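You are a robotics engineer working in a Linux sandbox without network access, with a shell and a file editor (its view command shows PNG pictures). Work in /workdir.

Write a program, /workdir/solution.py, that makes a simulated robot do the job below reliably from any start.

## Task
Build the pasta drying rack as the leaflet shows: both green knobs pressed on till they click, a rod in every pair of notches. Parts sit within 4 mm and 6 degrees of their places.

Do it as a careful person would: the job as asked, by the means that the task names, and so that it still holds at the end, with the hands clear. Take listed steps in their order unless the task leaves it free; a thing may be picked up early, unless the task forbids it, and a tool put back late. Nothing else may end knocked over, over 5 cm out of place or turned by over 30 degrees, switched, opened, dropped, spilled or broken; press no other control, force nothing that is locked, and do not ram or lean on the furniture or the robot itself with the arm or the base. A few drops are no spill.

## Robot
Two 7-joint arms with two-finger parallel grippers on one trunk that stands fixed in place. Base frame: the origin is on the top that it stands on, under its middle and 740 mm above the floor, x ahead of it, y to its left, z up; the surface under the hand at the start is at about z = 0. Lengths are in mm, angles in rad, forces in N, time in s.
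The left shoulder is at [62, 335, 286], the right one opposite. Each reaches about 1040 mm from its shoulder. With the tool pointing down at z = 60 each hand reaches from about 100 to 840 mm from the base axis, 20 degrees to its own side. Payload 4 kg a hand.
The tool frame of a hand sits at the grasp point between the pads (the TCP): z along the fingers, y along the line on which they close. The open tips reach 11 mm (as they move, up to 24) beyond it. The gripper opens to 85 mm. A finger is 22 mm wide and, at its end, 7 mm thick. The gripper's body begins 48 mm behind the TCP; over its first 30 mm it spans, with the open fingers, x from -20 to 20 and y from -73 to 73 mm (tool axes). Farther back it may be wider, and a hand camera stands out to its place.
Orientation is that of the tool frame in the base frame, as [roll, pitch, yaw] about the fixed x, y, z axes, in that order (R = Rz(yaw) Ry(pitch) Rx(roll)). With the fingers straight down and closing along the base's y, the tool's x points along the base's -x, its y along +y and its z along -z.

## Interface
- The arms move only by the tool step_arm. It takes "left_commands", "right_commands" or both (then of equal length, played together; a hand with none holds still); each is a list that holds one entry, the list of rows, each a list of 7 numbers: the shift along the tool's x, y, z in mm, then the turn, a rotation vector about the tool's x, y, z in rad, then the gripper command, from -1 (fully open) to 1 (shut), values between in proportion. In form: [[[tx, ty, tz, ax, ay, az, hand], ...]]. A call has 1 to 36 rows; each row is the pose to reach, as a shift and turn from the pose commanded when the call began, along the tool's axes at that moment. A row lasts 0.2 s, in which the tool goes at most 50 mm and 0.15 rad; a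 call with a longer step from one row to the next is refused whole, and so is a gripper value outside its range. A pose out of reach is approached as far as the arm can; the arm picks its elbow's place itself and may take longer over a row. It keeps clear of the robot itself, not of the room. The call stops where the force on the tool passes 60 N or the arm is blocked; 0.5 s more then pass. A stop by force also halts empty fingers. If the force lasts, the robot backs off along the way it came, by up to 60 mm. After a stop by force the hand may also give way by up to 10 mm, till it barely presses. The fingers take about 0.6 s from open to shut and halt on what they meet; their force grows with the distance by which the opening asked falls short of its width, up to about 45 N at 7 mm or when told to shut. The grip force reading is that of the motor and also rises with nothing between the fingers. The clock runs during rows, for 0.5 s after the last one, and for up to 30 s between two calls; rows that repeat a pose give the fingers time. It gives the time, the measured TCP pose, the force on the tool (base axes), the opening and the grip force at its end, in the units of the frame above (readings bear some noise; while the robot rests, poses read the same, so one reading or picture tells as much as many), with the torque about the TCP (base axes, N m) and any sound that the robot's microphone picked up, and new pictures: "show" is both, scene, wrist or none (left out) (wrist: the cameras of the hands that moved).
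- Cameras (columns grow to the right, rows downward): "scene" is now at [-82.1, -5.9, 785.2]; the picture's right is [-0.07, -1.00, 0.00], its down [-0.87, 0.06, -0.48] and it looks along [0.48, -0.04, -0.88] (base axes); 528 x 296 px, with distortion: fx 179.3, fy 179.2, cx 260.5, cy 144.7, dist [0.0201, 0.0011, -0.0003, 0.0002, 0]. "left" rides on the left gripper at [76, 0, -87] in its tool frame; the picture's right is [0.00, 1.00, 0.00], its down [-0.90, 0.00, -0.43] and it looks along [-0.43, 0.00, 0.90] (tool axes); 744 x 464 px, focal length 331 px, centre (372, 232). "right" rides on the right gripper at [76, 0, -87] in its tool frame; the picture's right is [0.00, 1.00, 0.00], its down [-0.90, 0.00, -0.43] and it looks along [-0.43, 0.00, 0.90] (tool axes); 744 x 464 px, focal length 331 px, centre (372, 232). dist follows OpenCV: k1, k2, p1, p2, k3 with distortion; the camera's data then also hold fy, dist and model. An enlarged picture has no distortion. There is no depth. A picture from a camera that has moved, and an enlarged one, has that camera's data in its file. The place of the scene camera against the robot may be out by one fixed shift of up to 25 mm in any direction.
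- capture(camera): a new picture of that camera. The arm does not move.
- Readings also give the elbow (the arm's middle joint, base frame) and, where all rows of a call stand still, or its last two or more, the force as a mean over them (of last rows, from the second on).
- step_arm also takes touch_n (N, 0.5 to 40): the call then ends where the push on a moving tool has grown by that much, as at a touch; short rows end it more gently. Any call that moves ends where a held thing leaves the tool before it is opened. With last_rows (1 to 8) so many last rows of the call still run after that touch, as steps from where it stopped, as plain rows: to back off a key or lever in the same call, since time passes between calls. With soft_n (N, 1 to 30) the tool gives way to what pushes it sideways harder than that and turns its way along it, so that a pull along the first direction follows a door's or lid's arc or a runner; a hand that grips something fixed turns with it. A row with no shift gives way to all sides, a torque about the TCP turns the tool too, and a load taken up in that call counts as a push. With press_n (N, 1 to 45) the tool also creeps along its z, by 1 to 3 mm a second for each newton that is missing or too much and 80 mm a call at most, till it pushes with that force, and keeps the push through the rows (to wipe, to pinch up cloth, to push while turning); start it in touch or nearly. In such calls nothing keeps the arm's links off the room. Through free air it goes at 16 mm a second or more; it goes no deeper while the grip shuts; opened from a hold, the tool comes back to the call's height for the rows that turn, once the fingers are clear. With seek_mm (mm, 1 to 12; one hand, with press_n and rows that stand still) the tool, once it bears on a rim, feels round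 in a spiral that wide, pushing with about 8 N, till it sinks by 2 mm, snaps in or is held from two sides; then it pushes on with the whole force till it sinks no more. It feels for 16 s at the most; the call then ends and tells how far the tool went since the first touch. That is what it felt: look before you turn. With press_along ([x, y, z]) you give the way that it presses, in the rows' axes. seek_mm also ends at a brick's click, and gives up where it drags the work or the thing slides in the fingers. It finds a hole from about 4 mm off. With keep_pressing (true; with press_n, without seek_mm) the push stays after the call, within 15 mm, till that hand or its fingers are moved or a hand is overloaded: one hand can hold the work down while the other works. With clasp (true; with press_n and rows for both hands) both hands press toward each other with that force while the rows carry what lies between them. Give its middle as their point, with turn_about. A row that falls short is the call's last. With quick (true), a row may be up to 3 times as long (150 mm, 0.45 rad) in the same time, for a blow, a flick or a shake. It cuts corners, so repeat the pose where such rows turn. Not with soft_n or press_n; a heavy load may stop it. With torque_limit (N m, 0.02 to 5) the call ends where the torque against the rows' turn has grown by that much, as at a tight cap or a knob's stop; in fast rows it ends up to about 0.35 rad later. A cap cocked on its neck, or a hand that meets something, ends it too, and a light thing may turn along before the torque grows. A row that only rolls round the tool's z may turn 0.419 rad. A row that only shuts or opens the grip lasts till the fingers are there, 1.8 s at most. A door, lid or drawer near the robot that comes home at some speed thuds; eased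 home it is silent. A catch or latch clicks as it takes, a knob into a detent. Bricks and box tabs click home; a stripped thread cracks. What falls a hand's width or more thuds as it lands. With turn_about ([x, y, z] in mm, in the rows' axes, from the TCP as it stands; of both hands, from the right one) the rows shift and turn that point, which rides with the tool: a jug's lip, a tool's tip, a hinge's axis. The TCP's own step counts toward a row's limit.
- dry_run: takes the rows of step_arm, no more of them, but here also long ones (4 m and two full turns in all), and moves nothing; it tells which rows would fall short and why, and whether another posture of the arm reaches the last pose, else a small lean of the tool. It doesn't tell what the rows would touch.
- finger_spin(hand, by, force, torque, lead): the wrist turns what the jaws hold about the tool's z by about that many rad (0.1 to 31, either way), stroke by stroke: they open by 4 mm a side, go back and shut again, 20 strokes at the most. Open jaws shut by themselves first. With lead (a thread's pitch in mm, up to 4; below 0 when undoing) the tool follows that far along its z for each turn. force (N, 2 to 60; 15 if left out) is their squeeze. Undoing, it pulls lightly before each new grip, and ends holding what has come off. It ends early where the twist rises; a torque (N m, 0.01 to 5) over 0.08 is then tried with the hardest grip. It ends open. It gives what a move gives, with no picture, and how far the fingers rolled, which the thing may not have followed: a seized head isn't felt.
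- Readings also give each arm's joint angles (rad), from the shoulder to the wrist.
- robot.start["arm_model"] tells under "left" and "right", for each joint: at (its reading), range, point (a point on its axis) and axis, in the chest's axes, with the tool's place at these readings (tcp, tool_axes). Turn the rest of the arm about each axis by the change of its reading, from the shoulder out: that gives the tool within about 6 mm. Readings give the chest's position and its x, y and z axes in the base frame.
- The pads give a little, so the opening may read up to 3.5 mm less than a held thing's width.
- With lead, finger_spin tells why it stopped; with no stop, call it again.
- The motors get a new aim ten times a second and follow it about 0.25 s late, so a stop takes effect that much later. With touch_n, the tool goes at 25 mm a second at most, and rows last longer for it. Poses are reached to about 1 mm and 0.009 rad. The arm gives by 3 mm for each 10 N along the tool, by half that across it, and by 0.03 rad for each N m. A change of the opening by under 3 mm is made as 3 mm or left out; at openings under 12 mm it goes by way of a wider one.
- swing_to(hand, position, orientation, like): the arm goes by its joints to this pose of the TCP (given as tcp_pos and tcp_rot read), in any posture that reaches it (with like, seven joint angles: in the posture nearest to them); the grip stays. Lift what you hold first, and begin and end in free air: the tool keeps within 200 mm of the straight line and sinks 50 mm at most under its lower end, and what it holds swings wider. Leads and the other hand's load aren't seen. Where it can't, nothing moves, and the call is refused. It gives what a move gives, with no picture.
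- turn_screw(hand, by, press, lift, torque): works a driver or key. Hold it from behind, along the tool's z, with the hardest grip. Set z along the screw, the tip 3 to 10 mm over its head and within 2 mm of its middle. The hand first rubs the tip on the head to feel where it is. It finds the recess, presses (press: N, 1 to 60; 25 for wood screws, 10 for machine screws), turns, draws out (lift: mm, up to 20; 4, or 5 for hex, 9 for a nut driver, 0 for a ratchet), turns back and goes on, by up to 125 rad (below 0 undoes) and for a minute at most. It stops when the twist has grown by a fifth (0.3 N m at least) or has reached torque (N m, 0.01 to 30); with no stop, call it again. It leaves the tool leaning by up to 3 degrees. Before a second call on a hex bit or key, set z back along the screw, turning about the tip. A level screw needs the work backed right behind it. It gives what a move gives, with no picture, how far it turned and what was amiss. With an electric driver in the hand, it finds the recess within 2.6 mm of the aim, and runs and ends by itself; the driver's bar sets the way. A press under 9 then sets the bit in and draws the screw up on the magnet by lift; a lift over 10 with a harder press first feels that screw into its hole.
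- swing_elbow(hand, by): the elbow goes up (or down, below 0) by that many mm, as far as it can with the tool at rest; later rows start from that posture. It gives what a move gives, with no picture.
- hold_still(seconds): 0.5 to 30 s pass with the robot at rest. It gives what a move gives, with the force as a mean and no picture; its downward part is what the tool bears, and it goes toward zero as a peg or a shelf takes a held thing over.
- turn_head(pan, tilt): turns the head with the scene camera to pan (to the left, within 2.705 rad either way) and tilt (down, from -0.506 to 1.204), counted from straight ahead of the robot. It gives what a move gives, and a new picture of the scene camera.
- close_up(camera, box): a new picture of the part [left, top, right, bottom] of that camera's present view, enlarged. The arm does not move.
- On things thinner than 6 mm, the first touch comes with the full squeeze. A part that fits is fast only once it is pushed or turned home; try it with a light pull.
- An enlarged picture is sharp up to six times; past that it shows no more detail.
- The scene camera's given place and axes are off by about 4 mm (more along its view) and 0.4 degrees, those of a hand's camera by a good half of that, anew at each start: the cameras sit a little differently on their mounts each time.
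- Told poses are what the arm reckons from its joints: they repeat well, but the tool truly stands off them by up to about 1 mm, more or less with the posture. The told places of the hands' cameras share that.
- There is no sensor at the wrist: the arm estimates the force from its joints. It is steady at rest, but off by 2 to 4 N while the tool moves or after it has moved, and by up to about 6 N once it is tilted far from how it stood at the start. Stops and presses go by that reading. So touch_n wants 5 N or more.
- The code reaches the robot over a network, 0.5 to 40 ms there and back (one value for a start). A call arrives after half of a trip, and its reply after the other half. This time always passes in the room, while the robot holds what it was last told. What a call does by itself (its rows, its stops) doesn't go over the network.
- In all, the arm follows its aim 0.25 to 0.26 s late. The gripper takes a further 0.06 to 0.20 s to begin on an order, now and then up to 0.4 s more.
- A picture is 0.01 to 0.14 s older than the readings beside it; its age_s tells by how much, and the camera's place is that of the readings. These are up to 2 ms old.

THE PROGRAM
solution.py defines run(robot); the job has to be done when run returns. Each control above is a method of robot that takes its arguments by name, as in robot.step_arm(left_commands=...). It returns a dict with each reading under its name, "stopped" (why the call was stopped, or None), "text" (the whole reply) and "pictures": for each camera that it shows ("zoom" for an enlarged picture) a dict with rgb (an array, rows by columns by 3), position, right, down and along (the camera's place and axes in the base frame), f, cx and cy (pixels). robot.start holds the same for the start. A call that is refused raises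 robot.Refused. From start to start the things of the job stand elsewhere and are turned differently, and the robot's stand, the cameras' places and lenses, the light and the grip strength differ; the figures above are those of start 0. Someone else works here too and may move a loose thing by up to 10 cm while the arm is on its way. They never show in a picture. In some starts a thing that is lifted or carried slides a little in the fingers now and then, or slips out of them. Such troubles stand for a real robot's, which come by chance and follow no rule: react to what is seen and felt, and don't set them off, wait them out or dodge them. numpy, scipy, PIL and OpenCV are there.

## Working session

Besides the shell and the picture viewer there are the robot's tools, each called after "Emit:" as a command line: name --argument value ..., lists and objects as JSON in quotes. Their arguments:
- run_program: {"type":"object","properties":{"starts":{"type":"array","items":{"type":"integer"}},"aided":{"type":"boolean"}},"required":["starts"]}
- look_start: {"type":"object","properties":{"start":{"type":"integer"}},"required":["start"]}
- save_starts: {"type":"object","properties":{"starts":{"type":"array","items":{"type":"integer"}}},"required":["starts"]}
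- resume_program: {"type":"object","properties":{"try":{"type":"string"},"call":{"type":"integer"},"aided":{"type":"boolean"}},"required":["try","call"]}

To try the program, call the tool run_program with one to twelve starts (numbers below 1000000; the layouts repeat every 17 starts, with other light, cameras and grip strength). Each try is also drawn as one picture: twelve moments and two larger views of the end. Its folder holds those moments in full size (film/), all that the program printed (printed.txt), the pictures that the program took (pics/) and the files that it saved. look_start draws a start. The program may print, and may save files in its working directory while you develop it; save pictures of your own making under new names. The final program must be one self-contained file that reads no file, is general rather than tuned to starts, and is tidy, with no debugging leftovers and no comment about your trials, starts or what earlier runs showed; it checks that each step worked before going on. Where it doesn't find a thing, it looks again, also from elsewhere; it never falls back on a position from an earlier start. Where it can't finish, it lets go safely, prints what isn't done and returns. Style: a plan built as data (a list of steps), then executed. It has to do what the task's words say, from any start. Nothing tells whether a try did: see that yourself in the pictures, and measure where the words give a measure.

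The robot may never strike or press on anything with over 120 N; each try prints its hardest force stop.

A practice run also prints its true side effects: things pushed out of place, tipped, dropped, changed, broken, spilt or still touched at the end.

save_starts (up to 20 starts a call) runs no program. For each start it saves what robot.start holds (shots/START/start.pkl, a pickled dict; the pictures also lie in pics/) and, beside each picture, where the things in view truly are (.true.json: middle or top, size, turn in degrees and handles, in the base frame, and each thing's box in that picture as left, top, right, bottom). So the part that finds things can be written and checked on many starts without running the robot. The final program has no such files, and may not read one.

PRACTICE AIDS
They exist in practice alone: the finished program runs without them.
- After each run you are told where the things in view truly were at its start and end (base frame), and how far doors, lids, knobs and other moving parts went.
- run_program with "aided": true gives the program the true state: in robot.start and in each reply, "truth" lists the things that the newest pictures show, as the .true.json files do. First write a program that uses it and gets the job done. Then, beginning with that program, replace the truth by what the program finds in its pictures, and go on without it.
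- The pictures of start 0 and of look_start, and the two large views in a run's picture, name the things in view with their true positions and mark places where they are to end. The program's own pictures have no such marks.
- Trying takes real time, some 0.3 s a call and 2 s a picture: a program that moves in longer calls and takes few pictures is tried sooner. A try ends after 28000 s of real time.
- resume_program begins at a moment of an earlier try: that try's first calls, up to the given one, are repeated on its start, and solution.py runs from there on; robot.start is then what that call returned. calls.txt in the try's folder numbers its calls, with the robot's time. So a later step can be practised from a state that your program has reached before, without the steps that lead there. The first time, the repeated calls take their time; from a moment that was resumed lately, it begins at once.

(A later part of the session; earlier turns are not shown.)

```bash
cd /workdir && dev/lg.sh 020_start34 0 380 190 | grep -v "route" | head -90; ls runs/020_start34 | head -50; cat dev/offlib.py; cat dev/lg.sh
```

```text
[53.0] fit base [306.3 -72.7 -0.1] rpy[0. 0. 94.8] sup 0.95 fill 0.78 found 7027 miss 372 len 5790 
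[53.0] fit inspect post 1 [315.6 -178.1 22.1] rpy[-0.2 0.1 95.4] sup 0.21 fill 0.01 found 322 miss 1297 len 911 #1 moved [-0.8 -0.3 0.1] rpy[-0.2 0.1 0.5] 
[53.0] fit inspect post 2 [298.1 29.5 21.7] rpy[0.4 -0.1 95.] sup 0.19 fill 0.09 found 422 miss 1725 len 1270 #2 moved [-2.5 -0.4 -0.1] rpy[0.4 -0.1 0.2] 
[133.3] cameras [[0.6, 0.4, -7.2, -1.0, 1.1, -2.9], [1.9, 1.4, 4.8, 3.0, -0.4, 5.8]] [306.7 -72.4 -0.1] rpy[0. 0. 94.8] [np.float64(0.96), np.float64(0.94), np.float64(0.91), np.float64(0.97
[133.3] STEP post 1 cpu 32
[133.3] choice left cost 0.1 thing [443. 310. 135.] grasp (0, 190) lean 0.0 tool [442.9 309.8 215.5] rpy[-179.9 -0. -83.4] setdown False q [0.08 0.07 0. 1.75 0. 1.33 1.38]
[151.8] fit examine post [443.3 309.4 8.] rpy[-0. 0.1 5.] sup 0.95 fill 0.84 found 703 miss 81 len 439 #3 moved [0.2 -0.4 -2.5] rpy[-0. 0.1 -1.6] 
[158.7] fit held post (1) [443.1 309.4 7.8] rpy[0.3 0.2 95.] sup 0.89 fill 0.91 found 277 miss 52 len 226 #4 moved [0.3 -0.2 -1.1] rpy[-0. 0.1 -0.1]  grip [0.6 -0.2 205.8] rpy[180. -0.1 -179
[162.8] reply left [432.1 -12.1 287.1] rpy[179.4 -2.2 -146.5] w 0.0 F [-0.1 0.8 -0.2] ['stopped in row 12 (left hand): the held thing left the tool; the commanded pose is now the measured on
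[162.8] TROUBLE Trouble('the part has slipped out') ['carry_out:1939', 'insert:1863', 'sight:1839', 'travel:1261']
[221.2] fit inspect post 1 [316. -177.4 22.] rpy[0.3 -0.7 94.7] sup 0.23 fill 0.01 found 323 miss 1102 len 822 #5 moved [-0.2 -0.4 0.1] rpy[0.3 -0.7 -0.2] 
[221.2] fit inspect post 2 [302.1 30.3 20.8] rpy[-0.2 0.2 94.4] sup 0.19 fill 0.13 found 447 miss 1694 len 1275 #6 moved [-2.1 -4.2 -1.] rpy[-0.2 0.2 -0.4] 
[221.2] STEP post 1 cpu 61
[221.2] choice left cost 5.4 thing [378. -55. 32.] grasp (-3, 140) lean -0.8 tool [360.3 -70.5 50.6] rpy[179.8 -34.8 40.6] setdown True q [1.32 0.92 0. 1.15 0.55 1.4 -2.21]
[257.7] fit examine post [472.9 24.5 13.] rpy[0.6 81.7 -139.1] sup 0.83 fill 0.87 found 945 miss 240 len 962 #7 moved [-1.5 0.9 -0.4] rpy[0.2 1.1 -0.1] 
[265.3] fit held post (1) [473. 24.1 15.] rpy[1.6 81.2 -137.8] sup 1.00 fill 1.00 found 250 miss 0 len 250 #8 moved [-0.9 -0.5 0.6] rpy[-0.1 -0.6 0.1]  grip [98.6 -0.5 115.3] rpy[180. -45.2 
[273.1] fit held post (1) [121.7 -106.6 61.3] rpy[0.1 -0.1 -179.8] sup 1.00 fill 1.00 found 413 miss 0 len 413 #9 moved [0.2 0.1 -0.1] rpy[0. -0.1 0.2]  grip [98.6 -0.4 115.5] rpy[-179.9 -45
[273.1] setdown [120. -105. 0.] rpy[0. 0. 180.]
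[276.3] reply left [133. -105.3 151.4] rpy[179.7 45.2 -0.3] w 24.1 F [0.5 0.1 0.6] ["touch
[279.8] STEP post 1 cpu 64
[279.8] choice right cost 0.7 thing [120. -105. 125.] grasp (0, 190) lean 0.0 tool [120. -105. 205.] rpy[180. 0. 90.] setdown False q [1.53 -0.19 0. 2.02 0. 1.31 0.05]
[297.4] fit examine post [121.7 -107. -1.] rpy[0. -0.1 -179.7] sup 0.97 fill 0.80 found 804 miss 76 len 538 #10 moved [-1.7 2. -1.] rpy[0. -0.1 0.3] 
[306.7] fit held post (1) [122. -106.5 -1.] rpy[0.2 0.2 0.2] sup 1.00 fill 0.94 found 295 miss 0 len 200 #11 moved [-0.3 1.1 0.2] rpy[0.3 0.1 -0.]  grip [0.2 1.1 204.2] rpy[-179.7 -0.1 -180.
[311.0] fit held post (1) [328.8 -151.7 96.4] rpy[-0. -0. 4.6] sup 0.99 fill 0.98 found 497 miss 8 len 406 #12 moved [-0.1 -0.1 0.8] rpy[-0. -0.2 0.]  grip [0.3 1. 203.4] rpy[-179.8 0.1 -180
[313.2] fit held post (1) [316.2 -177.6 65.9] rpy[-0. -0. 4.6] sup 0.98 fill 0.98 found 518 miss 13 len 432 #13 moved [-0.1 -0. -0.] rpy[-0. 0. 0.1]  grip [0.4 1. 203.4] rpy[-179.8 0.1 180.]
[313.2] fit mate base [306.6 -72.7 -0.5] rpy[0.1 0. 94.9] sup 0.96 fill 0.80 found 3645 miss 189 len 3121 #14 moved [-0.1 -0. -0.3] rpy[0.1 -0. 0.] 
[319.8] reply right [315.9 -176.5 225.] rpy[-179.7 -0.1 -175.3] w 24.1 F [0.9 0.3 1.3] ["touch
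[319.8] insert post 1 short 0.0 rel [-0.5 0.9 0.] rpy[-0. 0.1 -0.2] F [0.9 0.3 1.3]
[324.3] fit inspect post 1 [315. -177.4 20.3] rpy[0.3 0.1 94.5] sup 1.00 fill 0.83 found 332 miss 25 len 230 #15 moved [-0. 0.6 -1.2] rpy[0.3 0.1 -0.4] 
[324.3] STEP post 2 cpu 67
[324.3] choice left cost 0.1 thing [437. 384. 133.] grasp (0, 190) lean 0.0 tool [436.6 384. 213.1] rpy[179.9 -0.1 5.6] setdown False q [-0.28 0.19 0. 1.61 -0. 1.34 0.18]
[340.6] fit examine post [436.4 384. 7.4] rpy[0. 0. 95.6] sup 0.94 fill 0.75 found 689 miss 93 len 450 #16 moved [-0.6 0.6 -0.7] rpy[0.1 -0.1 90.1] 
[347.8] fit held post (1) [436.1 384. 7.2] rpy[0. 0. -174.4] sup 0.91 fill 0.85 found 251 miss 52 len 205 #17 moved [0.9 -0.8 -0.5] rpy[-0.2 0. -0.2]  grip [-0.8 -0.8 205.5] rpy[179.8 -0. -1
[353.4] fit held post (1) [272.6 44.6 97.7] rpy[-0.1 -0.2 94.8] sup 0.98 fill 0.91 found 455 miss 34 len 389 #18 moved [-0.2 -0.1 0.8] rpy[-0. -0.2 -0.1]  grip [-0.6 -0.9 204.7] rpy[179.7 0.
[355.6] fit held post (1) [298.7 31.6 66.6] rpy[0.1 0.2 94.7] sup 0.99 fill 0.93 found 487 miss 28 len 414 #19 moved [-0.1 -0. -0.1] rpy[-0. 0. -0.1]  grip [-0.5 -1. 204.8] rpy[179.7 0.1 -17
[355.6] fit mate base [306.9 -72. -0.4] rpy[0.2 0.1 94.8] sup 0.98 fill 0.69 found 2802 miss 94 len 2495 #20 moved [0.7 -0.3 0.1] rpy[0. 0.1 -0.] 
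[359.9] insert post 2 short -0.1 rel [-0.5 -0.1 -0.1] rpy[-0. 0. -0.1] F [-0.3 0.3 7.3]
[364.8] fit inspect post 2 [298. 32.6 20.7] rpy[0.1 0.1 94.9] sup 0.98 fill 0.90 found 325 miss 30 len 226 #21 moved [-0.1 0.2 -0.8] rpy[0.1 0.1 0.1] 
[364.8] STEP arm 1 cpu 69
[364.8] choice right cost 0.7 thing [291. 276. 21.] grasp (57, 13) lean 0 tool [295.6 218.8 36.7] rpy[-180. -0. 95.1] setdown False q [1.09 0.88 -0. 1.02 -0. 1.24 0.57]
calls.txt
film
film.png
log.txt
o001.jpg
o001.pkl
o002.jpg
o002.pkl
o003.jpg
o003.pkl
o004.jpg
o004.pkl
o005.jpg
o005.pkl
o006.jpg
o006.pkl
o007.jpg
o007.pkl
o008.jpg
o008.pkl
o009.jpg
o009.pkl
o010.jpg
o010.pkl
o011.jpg
o011.pkl
o012.jpg
o012.pkl
o013.jpg
o013.pkl
o014.jpg
o014.pkl
o015.jpg
o015.pkl
o016.jpg
o016.pkl
o017.jpg
o017.pkl
o018.jpg
o018.pkl
o019.jpg
o019.pkl
o020.jpg
o020.pkl
o021.jpg
o021.pkl
o022.jpg
o022.pkl
o023.jpg
o023.pkl
# offline: survey -> things, cached
exec(open('/workdir/dev/lib.py').read())
def DEBUG(*a): pass
class Mock:
    Refused=RuntimeError
def builder_for(n,cache=True):
    d=glob.glob(f'/workdir/runs/01[567]_start{n}')[0]
    out,start=pickle.load(open(d+'/survey.pkl','rb'))
    r=Mock(); r.start=pickle.load(open(f'/workdir/shots/{n}/start.pkl','rb'))
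    b=Builder(r)
    H={h.name:h for h in b.hands}
    for name,p,w,tb,q,oq in out: b.views.append(View(p,w,H[name].camera))
    f=f'/workdir/dev/cache_{n}.pkl'
    if cache and os.path.exists(f):
        things,cams=pickle.load(open(f,'rb'))
        b.things=[Thing(k,p) for k,p in things]; b.built={'base':[t for t in b.things if t.kind=='base'][0]}
        for h,c in zip(b.hands,cams): h.camera.correction=c
    else:
        assert b.find_base(); b.find_fixtures(); b.find_rack(); b.find_loose()
        pickle.dump(([(t.kind,t.pose) for t in b.things],[h.camera.correction for h in b.hands]),open(f,'wb'))
    return b
def why(b,hand,paths,opening,ignored):
    for p in paths:
        sp=carried(p,hand_spheres(opening)); r={t.kind+str(t.middle.round()):clearance(sp,[t]).round(1).tolist() for t in b.obstacles(*ignored) if clearance(sp,[t]).min()<14}
        print('    room',r,'stands',clearance(sp,[],b.stands).min().round(),'low',lowest(sp).min().round(1),'slack',[hand.arm.solve(p,np.zeros(len(p)))[1].round(2).tolist()],b.postures(hand,p[None])[1])
def advance(b,k):
    for step in PLAN[:k]:
        t=min(b.loose(step.kind),key=lambda t:-t.pose[2,2]); t.pose=step.goal(b.built); b.built[step.name]=t
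def from_state(run,name):
    s=pickle.load(open(f'/workdir/runs/{run}/{name}','rb')); n=int(run.split('start')[1])%17
    r=Mock(); r.start=pickle.load(open(f'/workdir/shots/{n}/start.pkl','rb')); r.start.update(s['readings'])
    b=Builder(r); b.things=[Thing(k,p) for k,p in s['things']]; b.built={k:b.things[i] for k,i in s['built'].items()}
    for h,(t,c) in zip(b.hands,s['cams']): h.camera.table,h.camera.correction=t,c
    for h,hs in zip(b.hands,s.get('hands',[])):
        h.opening=hs['opening']
        if hs['held'] is not None: h.held,h.grip,h.grasp=b.things[hs['held']],hs['grip'],HANDLING[b.things[hs['held']].kind].grasps[hs['grasp']]
    return b
def put(h,T,q):
    j,ok=h.arm.polish(T[None],np.array([q]),rounds=20); assert ok[0]
    h.readings[h.name+'_joint angles']=j[0].tolist(); h.readings[h.name+'_tcp_pos']=T[:3,3].tolist(); h.readings[h.name+'_tcp_rot']=Rotation.from_matrix(T[:3,:3]).as_euler('xyz').tolist(); h.aim=T
def rpy(p,a): return pose(p,Rotation.from_euler('xyz',a,degrees=True).as_matrix())
def room_parts(b,hand,joints):
    other, things = b.other(hand), b.obstacles(hand.held)
    tools, points, _ = hand.arm.forward(joints)
    load, links = carried(tools, b.load(hand)), link_spheres(points)
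    out={'stands':clearance(load,[],b.stands),'low':lowest(load)-8,'linkstand':clearance(links,[],np.r_[TRUNK,stand_spheres(other)])}
    for t in things:
        for nm,sp in (('load',load),('link',links)):
            c=clearance(sp,[t])
            if c.min()<30: out[nm+' '+t.kind+str(t.middle.round())]=c
    for k,v in out.items(): print('     ',k,v.round(0))
    print('      room',b.room(hand,joints).round(0))
def run_views(run,n0,n1,b):
    """non-zoom hand views between picture numbers"""
    d=f'/workdir/runs/{run}'; vs=[]
    for f in sorted(glob.glob(d+'/pics/*.json')):
        n,name=os.path.basename(f)[:-5].split('_')
        if name in HANDS and n0<=int(n)<=n1: vs.append(View(loadpic(f[:-5]+'.png'),24.5,b.hands[HANDS.index(name)].camera))
    return vs
#!/bin/bash
# lg.sh run from to : log lines between robot times
awk -v a=${2:-0} -v b=${3:-99999} '{t=substr($0,2,6)+0; if(t>=a&&t<=b) print}' /workdir/runs/$1/log.txt | grep -v " sight \| again \|fit leaflet\|] things" | sed -e 's/ \+/ /g' -e 's/\[ /[/g' -e 's/ \]/]/g' -e 's/stopped in row . (\(left\|right\) hand): the force on the tool changed by as much as was asked.*/touch/' -e 's/spread \[[^]]*\]//' | cut -c1-${4:-230}
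```

```bash
cd /workdir && cat src/c_kinematics.py src/e_search.py
```

```text
# ----------------------------------------------------------------------------
# Arm kinematics
# ----------------------------------------------------------------------------

UPPER_ARM, FOREARM, WRIST_TO_TCP = 420.8, 314.4, 309.5


class Kinematics:
    """Forward and inverse kinematics of one arm, for many postures at once."""

    def __init__(self, model, chest):
        self.at = np.array(model["at"], float)
        self.low, self.high = np.array(model["range"], float).T
        self.points = apply(chest, model["point"])
        self.axes = unit(np.array(model["axis"]) @ chest[:3, :3].T)
        tool_axes = Rotation.from_matrix(np.array(model["tool_axes"]).T).as_matrix()
        self.tool = chest @ pose(model["tcp"], tool_axes)
        self.cross = np.array([np.cross(np.eye(3), axis) for axis in self.axes])
        _, points, axes = self.forward(np.zeros((1, 7)))
        self.shoulder = np.r_[points[0, 0, :2], points[0, 1, 2]]
        self.sign = np.sign(axes[0].sum(axis=1))

    def forward(self, joints):
        """The tool poses and each joint's point and axis."""
        count = len(joints)
        turn, move = np.tile(np.eye(3), (count, 1, 1)), np.zeros((count, 3))
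        points, axes = np.empty((count, 7, 3)), np.empty((count, 7, 3))
        for j, cross in enumerate(self.cross):
            points[:, j] = turn @ self.points[j] + move
            axes[:, j] = turn @ self.axes[j]
            angle = (joints[:, j] - self.at[j])[:, None, None]
            turn = turn @ (np.eye(3) + np.sin(angle) * cross + (1 - np.cos(angle)) * (cross @ cross))
            move = points[:, j] - turn @ self.points[j]
        tools = np.tile(np.eye(4), (count, 1, 1))
        tools[:, :3, :3] = turn @ self.tool[:3, :3]
        tools[:, :3, 3] = turn @ self.tool[:3, 3] + move
        return tools, points, axes

    def polish(self, targets, joints, rounds=6):
        """The nearest postures that reach the targets, and whether they do."""
        joints = np.array(joints, float)
        for index in range(rounds + 1):
            tools, points, axes = self.forward(joints)
            twist = Rotation.from_matrix(targets[:, :3, :3] @ tools[:, :3, :3].transpose(0, 2, 1))
            error = np.c_[(targets[:, :3, 3] - tools[:, :3, 3]) / 300, twist.as_rotvec()]
            if index == rounds:
                return joints, np.linalg.norm(error, axis=1) < 0.003
            jac = np.concatenate([np.cross(axes, tools[:, None, :3, 3] - points) / 300, axes], axis=2)
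            step = jac @ np.linalg.solve(jac.transpose(0, 2, 1) @ jac + 3e-4 * np.eye(6), error[..., None])
            joints += np.clip(step[..., 0], -0.35, 0.35)

    def guess(self, targets, swivel):
        """Elbow-up postures of the idealised arm, the elbow swung by swivel about the shoulder-wrist line."""
        reach = targets[:, :3, 3] - WRIST_TO_TCP * targets[:, :3, 2] - self.shoulder
        length = np.linalg.norm(reach, axis=1, keepdims=True)
        along = reach / length
        up = unit(Z - along * along[:, 2:])
        swivel = np.reshape(swivel, (-1, 1))
        out = np.cos(swivel) * up + np.sin(swivel) * np.cross(along, up)
        cosine = np.clip((UPPER_ARM**2 + length**2 - FOREARM**2) / (2 * UPPER_ARM * length), -1, 0.9999)
        upper = cosine * along + np.sqrt(1 - cosine**2) * out
        fore = unit(reach - UPPER_ARM * upper)
        hinge = unit(np.cross(upper, fore))
        first = Rotation.from_matrix(np.stack([np.cross(hinge, upper), hinge, upper], axis=2))
        second = np.stack([np.cross(hinge, fore), hinge, fore], axis=1)
        last = second @ targets[:, :3, :3] @ np.diag([-1.0, -1.0, 1.0])
        bend = np.arccos(np.clip((upper * fore).sum(axis=1), -1, 1))
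        return np.c_[self._ball(first.as_matrix(), True), bend, self._ball(last, False)] * self.sign

    @staticmethod
    def _ball(turn, untwisted_link):
        """z-y-z angles of a shoulder or wrist, on the branch that keeps the arm's links untwisted."""
        angles = np.c_[np.arctan2(turn[:, 1, 2], turn[:, 0, 2]), np.arccos(np.clip(turn[:, 2, 2], -1, 1)),
                       np.arctan2(turn[:, 2, 1], -turn[:, 2, 0])]
        flip = np.abs(angles[:, 2 if untwisted_link else 0]) > 2.2
        angles[flip] = angles[flip] * [1, -1, 1] + [np.pi, 0, np.pi]
        return wrap(angles)

    def slack(self, joints):
        """How far each posture is from its nearest joint limit or from the stretched arm."""
        room = np.minimum(joints - self.low, self.high - joints)
        room[:, 3] = np.minimum(room[:, 3] * 1.5, joints[:, 3] - 0.35)
        return room.min(axis=1)

    def solve(self, targets, swivel):
        """Postures for the targets, and their slack (negative where there is none)."""
        joints, reached = self.polish(targets, self.guess(targets, swivel), rounds=4)
        return joints, np.where(reached, self.slack(joints), -1.0)
# ----------------------------------------------------------------------------
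# Finding things anywhere on the table
# ----------------------------------------------------------------------------

CELL = 2.5
TABLE_AREA = np.array([(-80.0, -780.0), (660.0, 780.0)])
QUARTER = np.pi / 2
LOW_FLOORS = {"base": [0], "post": [5], "arm": [5], "bar": [5], "knob": [4], "rod": [20, 4]}


@dataclass(eq=False)
class Rest:
    """One way for a thing to lie, how likely it is, and the turns about the vertical that its footprint leaves open."""
    kind: str
    turn: np.ndarray
    odds: float = 1.0
    headings: tuple = (0.0,)

    def placed(self, x, y, floor, heading):
        """The thing's pose with its middle over the point and its lowest point on the floor."""
        shape = SHAPES[self.kind]
        middle = apply(self.turn, np.mean(shape.parts[0].bounds, axis=0))
        bottom = apply(self.turn, np.concatenate(shape.hulls))[:, 2].min()
        return shift(x, y, floor) @ spin(Z, heading) @ shift(-middle[0], -middle[1], -bottom) @ self.turn

    @property
    def size(self):
        return np.ptp(apply(self.turn, np.concatenate(SHAPES[self.kind].parts[0].hulls)), axis=0)


BOTH_WAYS = (0.0, np.pi)
RESTS = [Rest("base", np.eye(4)),
         Rest("post", np.eye(4), 1.0, (0.0, 0.52, 1.05)),
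         Rest("post", spin(Y, QUARTER), 0.75, BOTH_WAYS),
         Rest("arm", np.eye(4)),
         Rest("arm", spin(X, QUARTER), 0.75, BOTH_WAYS),
         Rest("arm", spin(X, np.pi), 0.75),
         Rest("arm", spin(Y, QUARTER), 0.5, tuple(np.arange(12) * np.pi / 6)),
         Rest("bar", np.eye(4)),
         Rest("bar", spin(X, QUARTER), 0.6),
         Rest("knob", np.eye(4)),
         Rest("knob", spin(Y, KNOB_TILT), 0.9, tuple(np.arange(10) * np.pi / 5)),
         Rest("knob", spin(X, np.pi), 0.8),
         Rest("rod", np.eye(4))]


class Overview:
    """Pictures laid together as if seen from straight above."""

    def __init__(self, views, known=()):
        self.views, self.origin = views, TABLE_AREA[0]
        self.size = tuple(((TABLE_AREA[1] - self.origin) / CELL).astype(int))
        self.open = [view.unhidden(known) for view in views]
        self.votes = {}

    def slice(self, colour, height):
        """From -1 to 1 for each cell: whether the pictures show this colour where it would be at this height."""
        if colour not in self.votes:
            self.votes[colour] = [np.dstack([(2 * view.like(colour) - 1) * mask, mask]).astype(np.float32)
                                  for view, mask in zip(self.views, self.open)]
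        total = 0
        for view, votes in zip(self.views, self.votes[colour]):
            plane = inverse(view.camera)[:3] @ np.array([[CELL, 0, self.origin[0]], [0, CELL, self.origin[1]], [0, 0, height], [0, 0, 1]])
            lens = np.array([[view.focal, 0, view.centre[0]], [0, view.focal, view.centre[1]], [0, 0, 1]])
            total = total + cv2.warpPerspective(votes, lens @ plane, self.size, flags=cv2.INTER_LINEAR | cv2.WARP_INVERSE_MAP)
        return total[..., 0] / (total[..., 1] + 0.3)

    def patches(self, colour, heights, length, width, count):
        """The likeliest places (x, y, heading) of patches of this colour and size that stand out from their surroundings."""
        votes = np.mean([self.slice(colour, height) for height in heights], axis=0)
        reach = int(np.hypot(length, width) / 2 / CELL) + 7
        dy, dx = np.mgrid[-reach:reach + 1, -reach:reach + 1] * CELL
        headings = np.arange(0, np.pi, 0.05 if length > 2 * width else 4)
        scores = []
        for heading in headings:
            along, across = dx * np.cos(heading) + dy * np.sin(heading), dy * np.cos(heading) - dx * np.sin(heading)
            outside = np.maximum(np.abs(along) - length / 2, np.abs(across) - width / 2)
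            inner, ring = ramp(-outside, 0, CELL), (outside > 4) & (outside < 12)
            kernel = inner / inner.sum() - 0.5 * ring / ring.sum()
            scores.append(cv2.filter2D(votes, -1, kernel.astype(np.float32), borderType=cv2.BORDER_CONSTANT))
        best, heading = np.max(scores, axis=0), headings[np.argmax(scores, axis=0)]
        found = []
        while len(found) < count and best.max() > 0.25:
            row, column = np.unravel_index(best.argmax(), best.shape)
            found.append((*(self.origin + CELL * np.array([column, row])), heading[row, column]))
            blank = ((float(column), float(row)), (1.3 * length / CELL, (width + 22) / CELL), float(np.degrees(heading[row, column])))
            cv2.fillConvexPoly(best, cv2.boxPoints(blank).astype(np.int32), 0)
        return found


def best_views(views, shape, place, others=(), count=4):
    """The views that show most of the shape."""
    worth = [sum(len(t.points) for t in trace(view, shape, place, others)) for view in views]
    return [views[k] for k in np.argsort(worth)[::-1][:count] if worth[k] > 10]


def same_thing(a, b):
    """Whether two things of one material take up much the same room."""
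    if a.shape.parts[0].colour != b.shape.parts[0].colour:
        return False
    near = cdist(*(apply(thing.pose, part_spheres(thing.shape)[:, :3]) * [1, 1, 0.5] for thing in (a, b))) < 17
    return max(near.any(axis=0).mean(), near.any(axis=1).mean()) > 0.5


def strongest(fits):
    return max(fits, key=lambda result: result.evidence)


def fit_sliding(thing, views, sigma, reach, others=(), frame=None, span=0):
    """Fits a thing and, if it is long, tries it up to span along its length too: little but its ends shows such a move."""
    result = fit(thing.shape, thing.pose, views, sigma, reach, others, frame)
    if not thing.is_long or not span:
        return result
    axis = Thing(thing.kind, result.pose).axis
    slid = strongest(judge(thing.shape, shift(*axis * distance) @ result.pose, views, others)
                     for distance in np.arange(-span, span + 1, 6) if distance)
    slid = fit(thing.shape, slid.pose, views, sigma, 5, others, frame)
    return strongest([result, slid]) if slid.missed < result.missed - 5 else result


def fit_resting(thing, views, others, span=0):
    """Fits a thing that stands or lies on something, keeping it level but for the slope of a long one."""
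    frame = shift(*thing.middle) @ spin(Z, thing.heading)
    sigma = [6, 6, 2.5, 0.002, 0.03, 0.08] if thing.is_lying else [6, 6, 2.5, 0.002, 0.002, 0.3]
    return fit_sliding(thing, views, sigma, 9, others, frame, span)


def sightings(views, wanted, known, floors):
    """Fits of each wanted kind, in each way it can lie, wherever the views show a patch of its colour and size."""
    overview = Overview(views, known)
    for rest in (rest for rest in RESTS if wanted.get(rest.kind)):
        shape, (length, width, height) = SHAPES[rest.kind], rest.size
        for floor in floors[rest.kind]:
            heights = floor + height * np.array([0.25, 0.5, 0.75] if height > 50 else [0.6])
            for x, y, heading in overview.patches(shape.parts[0].colour, heights, length, width, wanted[rest.kind] + 3):
                starts = [rest.placed(x, y, floor, heading + turn) for turn in rest.headings]
                chosen = best_views(views, shape, starts[0], known)
                for start in starts if chosen else ():
                    yield rest, fit_resting(Thing(rest.kind, start), chosen, known)


def search(views, wanted, known, floors, shunned):
    """Up to so many things of each kind that the views show, other than the known and the shunned ones."""
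    merit = {}
    for rest, result in sorted(sightings(views, wanted, known, floors), key=lambda s: -s[0].odds * s[1].evidence):
        thing = Thing(rest.kind, result.pose)
        if result.support > 0.55 and result.fill > 0.3 and not any(same_thing(thing, other) for other in [*known, *shunned, *merit]):
            merit[thing] = result.support + 0.5 * rest.odds
            DEBUG('sight', thing, result)
    ranked = sorted(merit, key=merit.get, reverse=True)
    return [thing for kind, count in wanted.items() for thing in [t for t in ranked if t.kind == kind][:count]]


def find_leaflet(views):
    """The leaflet, which leans back from a long white strip on the table; None if it isn't seen."""
    shape, fits = SHAPES["leaflet"], [Fit(None)]
    for x, y, heading in Overview(views).patches("marble", [3], 420, 14, 4):
        away = heading + (np.pi if x * np.sin(heading) - y * np.cos(heading) > 0 else 0)
        foot = shift(x, y) @ spin(Z, away) @ shift(y=-6)
        fits.append(fit(shape, foot @ spin(X, np.pi / 3), views, [15, 8, 1, 0.02, 0.002, 0.04], 14, frame=foot))
    best = strongest(fits)
    DEBUG('fit', 'leaflet', best)
    return Thing("leaflet", best.pose) if best.support > 0.4 else None


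def first_base(cameras, views):
    """The base, with the cameras calibrated on it; None if it isn't seen."""
    before = [camera.correction for camera in cameras]
    for _, result in sorted(sightings(views, {"base": 1}, (), LOW_FLOORS), key=lambda item: -item[1].evidence)[:2]:
        base = Thing("base", result.pose)
        calibrate(cameras, views, base, ())
        verdict = judge(base.shape, base.pose, views)
        DEBUG('fit', 'base', verdict)
        if verdict.support > 0.6:
            return base
        for camera, correction in zip(cameras, before):
            camera.correction = correction
    return None
```

```bash
cd /workdir && grep "] things" runs/020_start34/log.txt | cut -c1-1500 | sed -e 's/ \+/ /g' | head -4; grep -n "" runs/020_start34/calls.txt | sed -n '1,3p'; cat dev/debug.py; cat runs/020_start34/printed.txt | tail -20
```

```text
[ 53.0] things [('wall', [1095, 0, 750]), ('leaflet', [611, -84, 136]), ('base', [306, -73, 26]), ('post', [443, 310, 135]), ('post', [436, 384, 135]), ('arm', [290, 276, 23]), ('arm', [204, 276, 23]), ('bar', [347, 281, 15]), ('knob', [467, 37, 12]), ('knob', [498, 186, 20]), ('rod', [355, -393, 26]), ('rod', [314, -395, 26]), ('rod', [395, -393, 24]), ('rod', [435, -393, 25]), ('rod', [275, -396, 28]), ('rod', [235, -395, 28]), ('holder', [443, 310, 17]), ('holder', [436, 384, 17])] missing {} built ['base']
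[ 221.2] things [('wall', [1095, 0, 750]), ('holder', [443, 310, 17]), ('holder', [436, 384, 17]), ('leaflet', [612, -84, 136]), ('base', [307, -73, 26]), ('post', [437, 384, 133]), ('arm', [291, 276, 21]), ('arm', [204, 275, 22]), ('bar', [347, 281, 14]), ('knob', [491, 38, 12]), ('knob', [498, 186, 20]), ('rod', [275, -396, 26]), ('rod', [355, -395, 25]), ('rod', [315, -392, 26]), ('rod', [395, -392, 23]), ('rod', [435, -392, 24]), ('rod', [235, -395, 27]), ('post', [378, -55, 32])] missing {} built ['base']
[ 676.8] things [('wall', [1095, 0, 750]), ('holder', [443, 310, 17]), ('holder', [436, 384, 17]), ('leaflet', [612, -84, 137]), ('base', [307, -72, 26]), ('rod', [362, -266, 286]), ('post', [316, -177, 146]), ('post', [298, 32, 146]), ('arm', [316, -177, 235]), ('arm', [298, 32, 235]), ('bar', [307, -72, 254]), ('knob', [316, -177, 273]), ('knob', [298, 32, 273]), ('rod', [326, -396, 28]), ('rod', [285, -398, 24]), ('rod', [406, -401, 26]), ('rod', [366, -392, 27]), ('rod', [245, -395, 24])] missing {} built ['base', 'post 1', 'post 2', 'arm 1', 'arm 2', 'tie bar', 'knob 1', 'knob 2']
[ 758.2] things [('wall', [1095, 0, 750]), ('holder', [443, 310, 17]), ('holder', [436, 384, 17]), ('leaflet', [612, -84, 137]), ('base', [307, -72, 26]), ('rod', [362, -266, 286]), ('post', [316, -177, 146]), ('post', [298, 32, 146]), ('arm', [316, -177, 235]), ('arm', [298, 32, 235]), ('bar', [307, -72, 254]), ('knob', [316, -177, 273]), ('knob', [298, 32, 273]), ('rod', [406, -391, 25]), ('rod', [287, -398, 28]), ('rod', [245, -395, 24]), ('rod', [325, -398, 21]), ('rod', [366, -393, 27])] missing {} built ['base', 'post 1', 'post 2', 'arm 1', 'arm 2', 'tie bar', 'knob 1', 'knob 2']
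1:1 5.0 s step_arm
2:2 7.3 s step_arm
3:3 11.1 s step_arm
import pickle,time,traceback
np.set_printoptions(precision=2,suppress=True,linewidth=220)
_S={'t':0,'n':0,'log':open('log.txt','w'),'trouble':[],'b':None}
def _log(*a): print(f"[{_S['t']:6.1f}]",*a,file=_S['log'],flush=True)
def _show(T): return f'{np.round(T[:3,3],1)} rpy{np.round(np.degrees(Rotation.from_matrix(T[:3,:3]).as_euler("xyz")),1)}'
def _fit(f): return 'NONE' if f.pose is None else f'{_show(f.pose)} sup {f.support:.2f} fill {f.fill:.2f} found {f.found:.0f} miss {f.missed:.0f} len {f.length:.0f}'
def _overlay(view,thing,others):
    im=np.clip(view.image[:,:,::-1],0,255).astype('u1').copy()
    for tr in trace(view,thing.shape,thing.pose,others):
        for p,o in zip(tr.pixels,tr.outline): cv2.circle(im,(int(p[0]*16),int(p[1]*16)),16,(0,255,0) if o else (255,255,0),-1,shift=4)
    return im
def _slim(v):
    d=dict(v.__dict__); d['image']=None; d['gripper']=None; d['source']=(v.source.table,v.source.correction); d['load']=[(t.kind,t.pose) for t in v.load]; return d
def _dump(b):
    hands=[dict(opening=h.opening,held=b.things.index(h.held) if h.held in b.things else None,grip=h.grip,grasp=HANDLING[h.held.kind].grasps.index(h.grasp) if h.held else None) for h in b.hands]
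    pickle.dump(dict(t=_S['t'],hands=hands,things=[(t.kind,t.pose) for t in b.things],built={k:b.things.index(v) for k,v in b.built.items() if v in b.things},cams=[(h.camera.table,h.camera.correction) for h in b.hands],readings={k:v for k,v in b.hands[0].readings.items() if k!='pictures'}),open(f'state_{int(_S["t"]):04d}.pkl','wb'))
def DEBUG(tag,*a):
    if tag=='reply':
        h,r=a; _S['t']=r['time']
        extra=[l[:260] for l in r['text'].split('\n') if l and not l.startswith(('left_','right_','time','chest','head','left joints','right joints','stops so far'))]
        if extra: _log('   reply',h.name,_show(h.pose),'w',h.width,'F',h.force,extra)
    elif tag=='view': a[0].width=a[1]
    elif tag=='fit':
        name,f=a[:2]; s=''
        if len(a)>2:
            th,views,others=a[2:5]; _S['n']+=1; n=_S['n']
            s=f'#{n} moved {_show(inverse(th.pose)@f.pose)} spread {f.spread[:3] if f.spread is not None else None}'
            if len(a)>5: s+=' grip '+_show(inverse(a[5])@f.pose)
            ims=[_overlay(v,Thing(th.kind,f.pose),others) for v in views[:6]] or [np.zeros((8,8,3),'u1')]
            if len(ims)>1:
                ims=[cv2.resize(i,(744,464)) for i in ims]; ims+=[ims[0]*0]*(len(ims)%2); ims=[np.vstack([np.hstack(ims[i:i+2]) for i in range(0,len(ims),2)])]
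            cv2.imwrite(f'o{n:03d}.jpg',ims[0],[1,85])
            pickle.dump((name,th.kind,th.pose,f.pose,[_slim(v) for v in views],[(o.kind,o.pose) for o in others]),open(f'o{n:03d}.pkl','wb'))
        _log('  fit',name,_fit(f),s)
    elif tag=='sight': _log('  sight',a[0].kind,_fit(a[1]))
    elif tag=='things': _log('things',[(t.kind,t.middle.round().astype(int).tolist()) for t in a[0].things],'missing',a[0].missing(),'built',list(a[0].built))
    elif tag=='cameras':
        b=a[0].built['base']; _log('cameras',[np.r_[h.camera.correction[:3,3],turn_of(h.camera.correction)*1000].round(1).tolist() for h in a[0].hands],_show(b.pose),[round(judge(b.shape,b.pose,[v],a[0].around(b)).support,2) for v in a[1][len(a[0].views):]])
    elif tag=='route':
        if len(a[1])>2: _log('   route',a[0].name,a[0].arm.forward(a[1])[0][:,:3,3].round().tolist())
    elif tag=='choice':
        c=a[0]; _log(f'  choice {c.hand.name} cost {c.cost:.1f} thing {c.thing.middle.round()} grasp {c.grasp.point} lean {c.grasp.lean} tool {_show(c.path[-2])} setdown {c.rest is not None} q {c.joints}')
    elif tag=='insert':
        step,h,seat,short=a; _log(f'  insert {step.name} short {short:.1f} rel {_show(inverse(seat)@h.pose@h.grip)} F {h.force}')
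    elif tag=='setdown': _log('  setdown',_show(a[1]))
    elif tag=='step':
        _log('STEP',a[0].name,f'cpu {time.process_time():.0f}'); _dump(a[1])
    elif tag=='trouble':
        _log('TROUBLE',repr(a[0]),[f'{f.name}:{f.lineno}' for f in traceback.extract_tb(a[0].__traceback__)][1:]); _S['trouble'].append(a[0]); _dump(a[1])
        if len(_S['trouble'])>=_CUT[0] or _S['t']>_CUT[1]: raise _Cut
    else: _log(tag,*a)
class _Cut(Exception): pass
_CUT=[7,1700]
_run=run
def run(robot):
    try: _run(robot)
    except _Cut: print('cut off')
    except Exception: _log(traceback.format_exc()); raise
    _log('END cpu',time.process_time())
Setback: the part has slipped out.
Setback: the seat can't be reached with this grip.
Setback: there is no place to set the part down.
Setback: there is no place to set the part down.
Setback: there is no place to set the part down.
Setback: there is no place to set the part down.
Setback: there is no place to set the part down.
cut off
```

View /workdir/runs/020_start34/film.png

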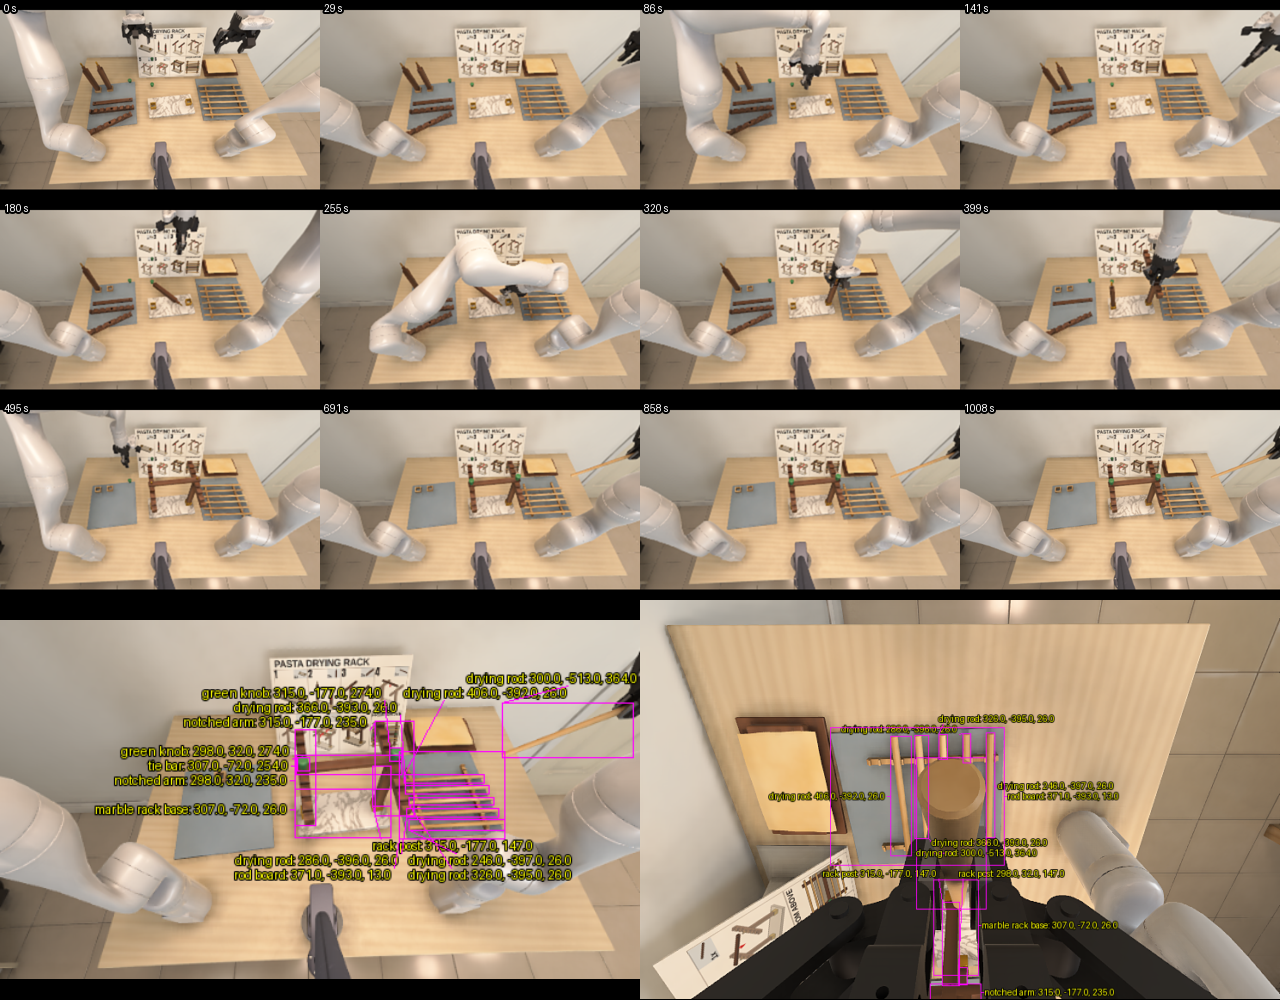

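```bash
cd /workdir && for d in runs/019_start* runs/020_start*; do r=$(basename $d); echo "== $r"; dev/lg.sh $r 0 9999 300 | grep "fit held" | awk '{k=$4; for(i=1;i<=NF;i++) if($i=="grip"){g=$(i+1)" "$(i+2)" "$(i+3); p=$(i+5)}; printf "%s:%s ", substr(k,1,1), p} END{print ""}' | fold -w 220; done
```

```text
== 019_start17
p:-0.4 p:-0.1 p:-0.1 p:-0.4 p:-0.1 p:-0.1 a:-0.2 a:-0.2 a:-0.2 a:-0.2 a:-0.1 a:-0. b:0.7 b:0.1 b:0. k:-0.8 k:-0.9 k:-0.8 k:-0.8 k:-0.7 k:-21.7 k:-20.6 k:-20.3 k:-19.5 k:-16.8 k:-17.7 k:-17.5 r:0.6 r:0.5 r:0.3 r:0.2 r:-6.
1 r:-6.2 r:-6.6 r:0.6 r:-7.7 r:-8.5 r:-8.3 r:-8.7 r:-8.5 r:-8.7 r:-8.6 r:-8.8 r:-8.7 r:-8.9 r:-12.3 r:-12.7 r:-12.5 r:-12.4 r:-0.6 r:-1.1 r:-1.9 r:0.3 r:0.7 r:0.6 r:0.2 r:0.3 r:0.1 r:0.4 r:0.4 r:0.5 r:0.2 r:0.2 r:0.2 
== 019_start18
p:0.6 p:-0.1 p:-0.1 p:-0.2 p:0.1 p:0.1 a:-0. a:0.1 a:0. a:-0.1 a:0.1 a:0. b:0.7 b:-0.1 b:-0.1 k:0.3 k:-0.1 k:-0.2 k:0.1 k:-0.3 k:-0.3 r:0.4 r:0.7 r:0.1 r:0.5 r:0.5 r:0.3 r:-0.2 r:0.2 r:0.4 r:-0.1 r:0.3 r:0.3 r:1. r:-0.3 
r:0.5 r:0.1 r:-0.1 r:-0.4 r:0.5 r:0.9 r:0.1 r:0.2 r:0.3 r:0. r:1.2 r:1.8 r:1.6 r:0.3 r:0.6 r:0.6 
== 019_start19
p:-0.1 p:0.1 p:0.1 p:0.2 p:0.4 p:0.4 a:-0.5 a:-0.8 a:-0.2 a:0.6 a:0.4 a:0.5 b:0.8 b:-0.1 b:0. k:-0.4 k:-0.8 k:-0.6 k:-20.8 k:-22. k:-21.8 r:0.2 r:-0.1 r:-0.4 r:0.1 r:0.1 r:0.1 r:-0.5 r:0.7 r:1.1 r:-0.1 r:-0.1 r:-1.5 r:0.
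6 r:0.8 r:0.3 r:0.1 
== 019_start20
p:-0.4 p:0. p:0. p:-0.2 p:0.1 p:0.1 a:-0. a:-0. a:-0. a:19.8 a:20.1 a:19.9 b:0.2 b:-0.5 b:-0.5 k:-0.6 k:-0.7 k:-0.9 k:0.4 k:0.4 k:-0.3 k:-0.9 k:-0.9 r:0.5 r:0.2 r:-1. r:0.2 r:0.4 r:-0.3 r:0.1 r:0.4 r:-0.7 r:-0.1 r:0.1 r:
-0.4 r:0.1 r:0.6 r:-0.5 r:-0.3 r:-0.5 r:-0.9 
== 019_start21
p:0.6 p:-0. p:-0. p:0.1 p:0.2 p:0.2 a:-0.4 a:-0.3 a:-0.3 a:-0.1 a:-0.1 a:-0.1 b:-1. b:-0.6 b:-0.4 k:-0. k:-0.3 k:-0.4 k:1. k:0.8 k:-21.3 k:-21.5 k:-21.5 r:0.4 r:0.1 r:-0.5 r:0.9 r:0.6 r:-0.6 r:1. r:0.6 r:-0.1 r:0.1 r:-0.
3 r:-1.1 r:-0.1 r:0.3 r:-0.1 r:0.5 r:0.9 r:0.6 
== 019_start22
p:0.7 p:-0. p:-0.1 p:-0.4 p:0.2 p:0.1 a:0.1 a:0.2 a:0.2 a:0.2 a:0.4 a:0.4 b:0.5 b:-0.3 b:-0.4 k:-0.2 k:-0.4 k:-0.7 k:-0.5 k:-0.7 k:-0.8 r:1. r:1.5 r:0.8 r:0.8 r:0.8 r:0.1 r:0. r:0.4 r:-0.3 r:0.4 r:0. r:0.5 r:0.2 r:0.6 r:
-1.3 r:0.7 r:-0. r:0.2 r:17.3 r:17.3 r:16.8 
== 019_start23
p:0.6 p:-0.2 p:-0.2 p:0.3 p:0.3 p:0.3 a:0.3 a:0.5 a:0.5 a:0. a:0.2 a:0.1 b:-0.8 b:-0.5 b:-0.1 k:-2.2 k:-2.2 k:-2.4 k:-1.1 k:-1.3 k:-1.4 r:0.1 r:0.4 r:-0.5 r:0.2 r:-0. r:0.1 r:0.8 r:0.4 r:-0.1 r:-0.6 r:-0.3 r:-0.2 r:-0. r
:0. r:-0.1 r:0.6 r:0.1 r:0.1 
== 019_start24
p:0.8 p:0. p:-0. p:-0.7 p:0. p:-0.1 a:-0.3 a:-0. a:-0.1 a:0. a:0.3 a:0.5 b:-0.1 b:-1.2 b:-1.1 k:-0. k:-0.3 k:-0.6 k:-0.7 k:-20.1 k:-20.7 k:-22.9 r:0.4 r:0.3 r:-1.5 r:1.1 r:1.2 r:0.1 r:0.7 r:0.4 r:-0.5 r:0.8 r:0.5 r:-0.4 
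r:0.5 r:-1.4 r:-2. r:1. r:-1. r:-2.6 
== 019_start25
p:0.7 p:-0.3 p:-0.1 p:-0.1 p:-0.1 p:0.2 p:0.2 a:0.2 a:0.2 a:0.3 a:0. a:0.2 a:0.2 b:1.2 b:-0.2 b:-0.2 k:-0.4 k:-1. k:-0.9 k:-1. k:-1.1 k:-1. r:0. r:0.3 r:-0.9 r:0.3 r:-1.2 r:-2.3 r:0.6 r:1.2 r:0.3 r:-0.3 r:0.1 r:-0.5 r:18
.7 r:17.4 r:17.1 r:-18. r:-17.6 r:0.3 r:-0.8 r:-1.2 
== 019_start26
p:-1. p:-0. p:-0.1 p:-0.6 p:-0.1 p:-0.2 a:-2.2 a:-2.2 a:-2.2 a:0.2 a:0.1 a:0.2 b:0.7 b:-0.1 b:0.3 k:-0.6 k:-1.1 k:-1.1 k:-0.1 k:-0.5 k:-0.5 r:0.6 r:0.6 r:0.4 r:-0.5 r:0.4 r:0.3 r:0. r:0.6 r:-0.9 r:0.2 r:0.1 r:-0.1 r:-0.4
 r:-0.6 r:-4. r:0.2 
== 019_start27
p:-0.4 p:0. p:-0. p:-0.1 p:0.2 p:0.2 a:-0.2 a:0. a:-0. a:20.4 a:20.6 a:20.7 b:0.3 b:-0.3 b:-0.3 k:-22.5 k:-22.7 k:-22.8 
== 019_start28
p:-0.2 p:0.3 p:0.3 p:-0.4 p:0.2 p:0.2 a:-0. a:0.1 a:0.1 a:19.7 a:23. a:23.1 b:0.7 b:-0.3 b:-2.2 b:-2. k:-0.7 k:-1. k:-1.1 k:-1.2 k:-0.3 k:-0.6 k:-0.5 r:0.5 r:0.8 r:0. r:0.4 r:-4.2 r:-5.7 r:-4.5 r:-4.8 r:0.7 r:0.8 r:-0.9 
r:0.4 
== 020_start29
p:-1.1 p:-0. p:-0.1 p:-0.3 p:0.2 p:0.2 p:0.2 p:0.2 a:-0.4 a:-0.1 a:-0.3 a:-0.1 a:0.1 a:0. b:-0.1 b:-0.7 b:-0.2 k:-0.6 k:-20.1 k:-17. k:-16.4 k:-17.4 k:-21.6 k:-22.4 k:77.9 k:77.9 k:-33.9 k:-30.9 k:-0.5 k:-0.7 k:-0.6 r:-0
. r:0.6 r:0.1 r:-0.1 r:0.2 r:0. r:0.4 r:0.3 r:-1. r:0.6 r:0.8 r:-2.9 r:18.6 r:17.5 r:17.6 r:0.7 r:0.2 r:-0.1 
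== 020_start30
p:-0.5 p:-0.1 p:-0.2 p:-0.4 p:-0. p:-0.1 a:0.3 a:0.4 a:0.4 a:-0.1 a:8. a:8.5 a:8.5 b:-0.3 b:-0.5 b:-0.5 k:-0.5 k:-0.7 k:-0.7 k:-1. k:-0.2 k:-0.7 k:-0.7 r:0.6 r:0.9 r:0.1 r:0. r:-12.2 r:-11.7 r:-12.5 r:-12. r:0.1 r:0.5 r:
-1.2 r:0.3 r:0.2 r:-0.5 r:0.2 r:0.1 r:0.4 r:0.6 r:0.4 r:-0.5 
== 020_start31
p:0.1 p:0.3 p:0.2 p:0.3 p:0.3 p:0.3 a:-0. a:0. a:-0. a:0.1 a:0.1 a:0.1 b:-0.5 b:-4.2 b:-4.2 k:-0.4 k:-0.5 k:-0.6 k:-0.5 k:-0.8 k:-0.8 r:0.6 r:0.8 r:-0. r:0.6 r:0.7 r:-0.6 r:0.4 r:0.2 r:-0.1 r:0.6 r:0.8 r:0.3 r:0.1 r:-0. 
r:0.2 r:-0.2 r:0. r:0.3 r:0.3 r:0.2 
== 020_start32
p:0. p:0.3 p:0.3 p:-0.2 p:-0.1 p:-0.1 a:0.1 a:0.2 a:0.2 a:0.1 a:0.1 a:0.1 b:0.8 b:-0.1 b:-0.1 k:-23.1 k:-21.4 k:-21. k:-50.1 k:-52.6 k:-32.3 k:-28.5 k:-0.1 k:-0.5 k:-0.4 r:0.4 r:0.3 r:-0.1 r:0.7 r:0.8 r:0.1 r:0.9 r:0.9 r
:0.4 r:1.5 r:2.3 r:1.9 r:0.4 r:0.3 r:0. r:0.7 r:0. r:-0.1 
== 020_start33
p:-15.2 p:-14.7 p:-14.7 p:0.1 p:0.5 p:0.5 a:-0.3 a:-0.3 a:-0.3 a:-0.8 a:-0.8 a:-0.8 b:0.2 b:-0.7 b:-0.7 k:-0.3 k:-0.5 k:-0.6 k:-21. k:-20.5 k:-20.8 r:-0.3 r:0.2 r:-1.1 r:0.9 r:-0.4 r:-1.1 r:0.4 r:0.8 r:0.2 r:0.7 r:0.3 r:
-0.7 r:0.4 r:0. r:-0.5 r:0.2 r:-0.2 r:-0.6 
== 020_start34
p:-0.1 p:-45.2 p:-45. p:-0.1 p:0.1 p:0.1 p:-0. p:0.1 p:0.1 a:-0.2 a:2.7 a:2.6 a:0.3 a:5. a:5. b:-0.3 b:-0.1 b:-0. k:-0.6 k:-1. k:-0.8 k:-0.4 k:-0.6 k:-0.5 r:1.1 r:-25.9 
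== 020_start35
p:0. p:0.1 p:0.1 p:-0. p:0.2 p:-0. p:0.2 p:0.2 a:-0.1 a:0. a:0.1 a:-0.1 a:-0. a:-0.1 b:1.1 b:-3.9 b:-3.9 k:-0.7 k:-2.5 k:-5.3 k:-5.6 k:-20.2 k:-22.9 k:-23.2 r:0.3 r:0. r:-0.4 r:0.3 r:0. r:-0. r:1. r:-6.6 r:-7.5 r:-7.9 r:
0.8 r:1. r:0.7 r:1.6 r:1.8 r:1.9 r:-17.8 r:-17.5 r:-17.7 
== 020_start36
p:0.8 p:0.1 p:0.1 p:0.2 p:0.5 p:0.5 a:0.1 a:0.3 a:-0.4 a:0.1 a:-0.3 a:-0.5 b:0.9 b:-0.1 b:-0. k:-0.3 k:-0.5 k:-0.6 k:-23.6 k:-22.8 k:-23.8 r:0.6 r:0.2 r:-0.5 r:0.2 r:0.1 r:-0.3 r:0.2 r:0.6 r:-0.1 r:0.5 r:0.3 r:0. r:1.4 r
:0.7 r:0.2 r:-0.6 r:-0.3 r:-0.6 
== 020_start42
p:-0.9 p:0.2 p:0.2 p:-0.8 p:-0.1 p:-0.2 a:-0.1 a:0.3 a:-0.3 a:-0.5 a:-0.4 a:-0.4 b:1.3 b:-1.3 b:-1. k:-0.3 k:-1.1 k:-1.1 k:0.1 k:-0.6 k:-0.5 r:1. r:1.4 r:0.3 r:0.6 r:0.7 r:0.5 r:0.3 r:0.2 r:-0.8 r:-0.8 r:-0.3 r:-0.5 r:-0
.4 r:0.9 r:0.2 r:0.2 r:-0.4 r:0.2 r:-0.1 r:-0.1 r:0.7 r:-1. r:-17.6 r:-18. r:-19. 
== 020_start43
p:0.8 p:0.2 p:0.2 p:0.2 p:0.4 p:0.4 a:-0.8 a:-0.8 a:-0.7 a:0.2 a:0. a:0. a:0.2 b:0.9 b:0.3 b:0.3 k:-0.4 k:-0.3 k:-0.4 k:-0.3 k:-0.7 k:-0.6 r:0.6 r:0.3 r:0. r:0.2 r:-1.5 r:-2.1 r:-0.1 r:0.2 r:-0.1 r:-0.1 r:-0.2 r:-0.2 r:0
.8 r:0.2 r:-0.1 r:0.5 r:0.6 r:0.2 
== 020_start44
p:-0. p:0.3 p:0.2 p:0.2 p:0.3 p:0.3 p:0.7 p:0.6 a:-0.1 a:0.1 a:-0. a:20.2 a:20.3 a:20.4 b:-0.1 b:-0.8 b:-0.8 k:-23.7 k:-23.9 k:-23.5 k:-23.9 k:-24.2 k:-0.1 k:0.2 k:-32.2 k:-29.7 k:-0.4 k:-0.6 k:-0.7 r:0.2 r:-0.4 r:-0.5 r
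:-0.2 r:-0.5 r:-1.3 r:0.6 r:0.3 r:0.2 r:0.1 r:0.1 r:-0.1 r:0.4 r:0.2 r:0.3 r:-1. r:0.3 r:0.2 
== 020_start45
p:-0.5 p:0.2 p:0.2 p:-0.4 p:0.2 p:0.1 a:0.3 a:0.4 a:0.4 a:20. a:21.1 a:20.4 b:0.1 b:-0.5 b:-0.5 k:-0.9 k:-0.9 k:-1. k:-0.7 k:-1. k:-1. r:0.3 r:-0.2 r:0.2 r:0.3 r:0.2 r:0.2 r:0.3 r:0.4 r:-0.1 r:0.4 r:0.7 r:0.4 r:0.1 r:0.6
 r:0.5 r:-0.5 r:0.5 r:0.3 
```

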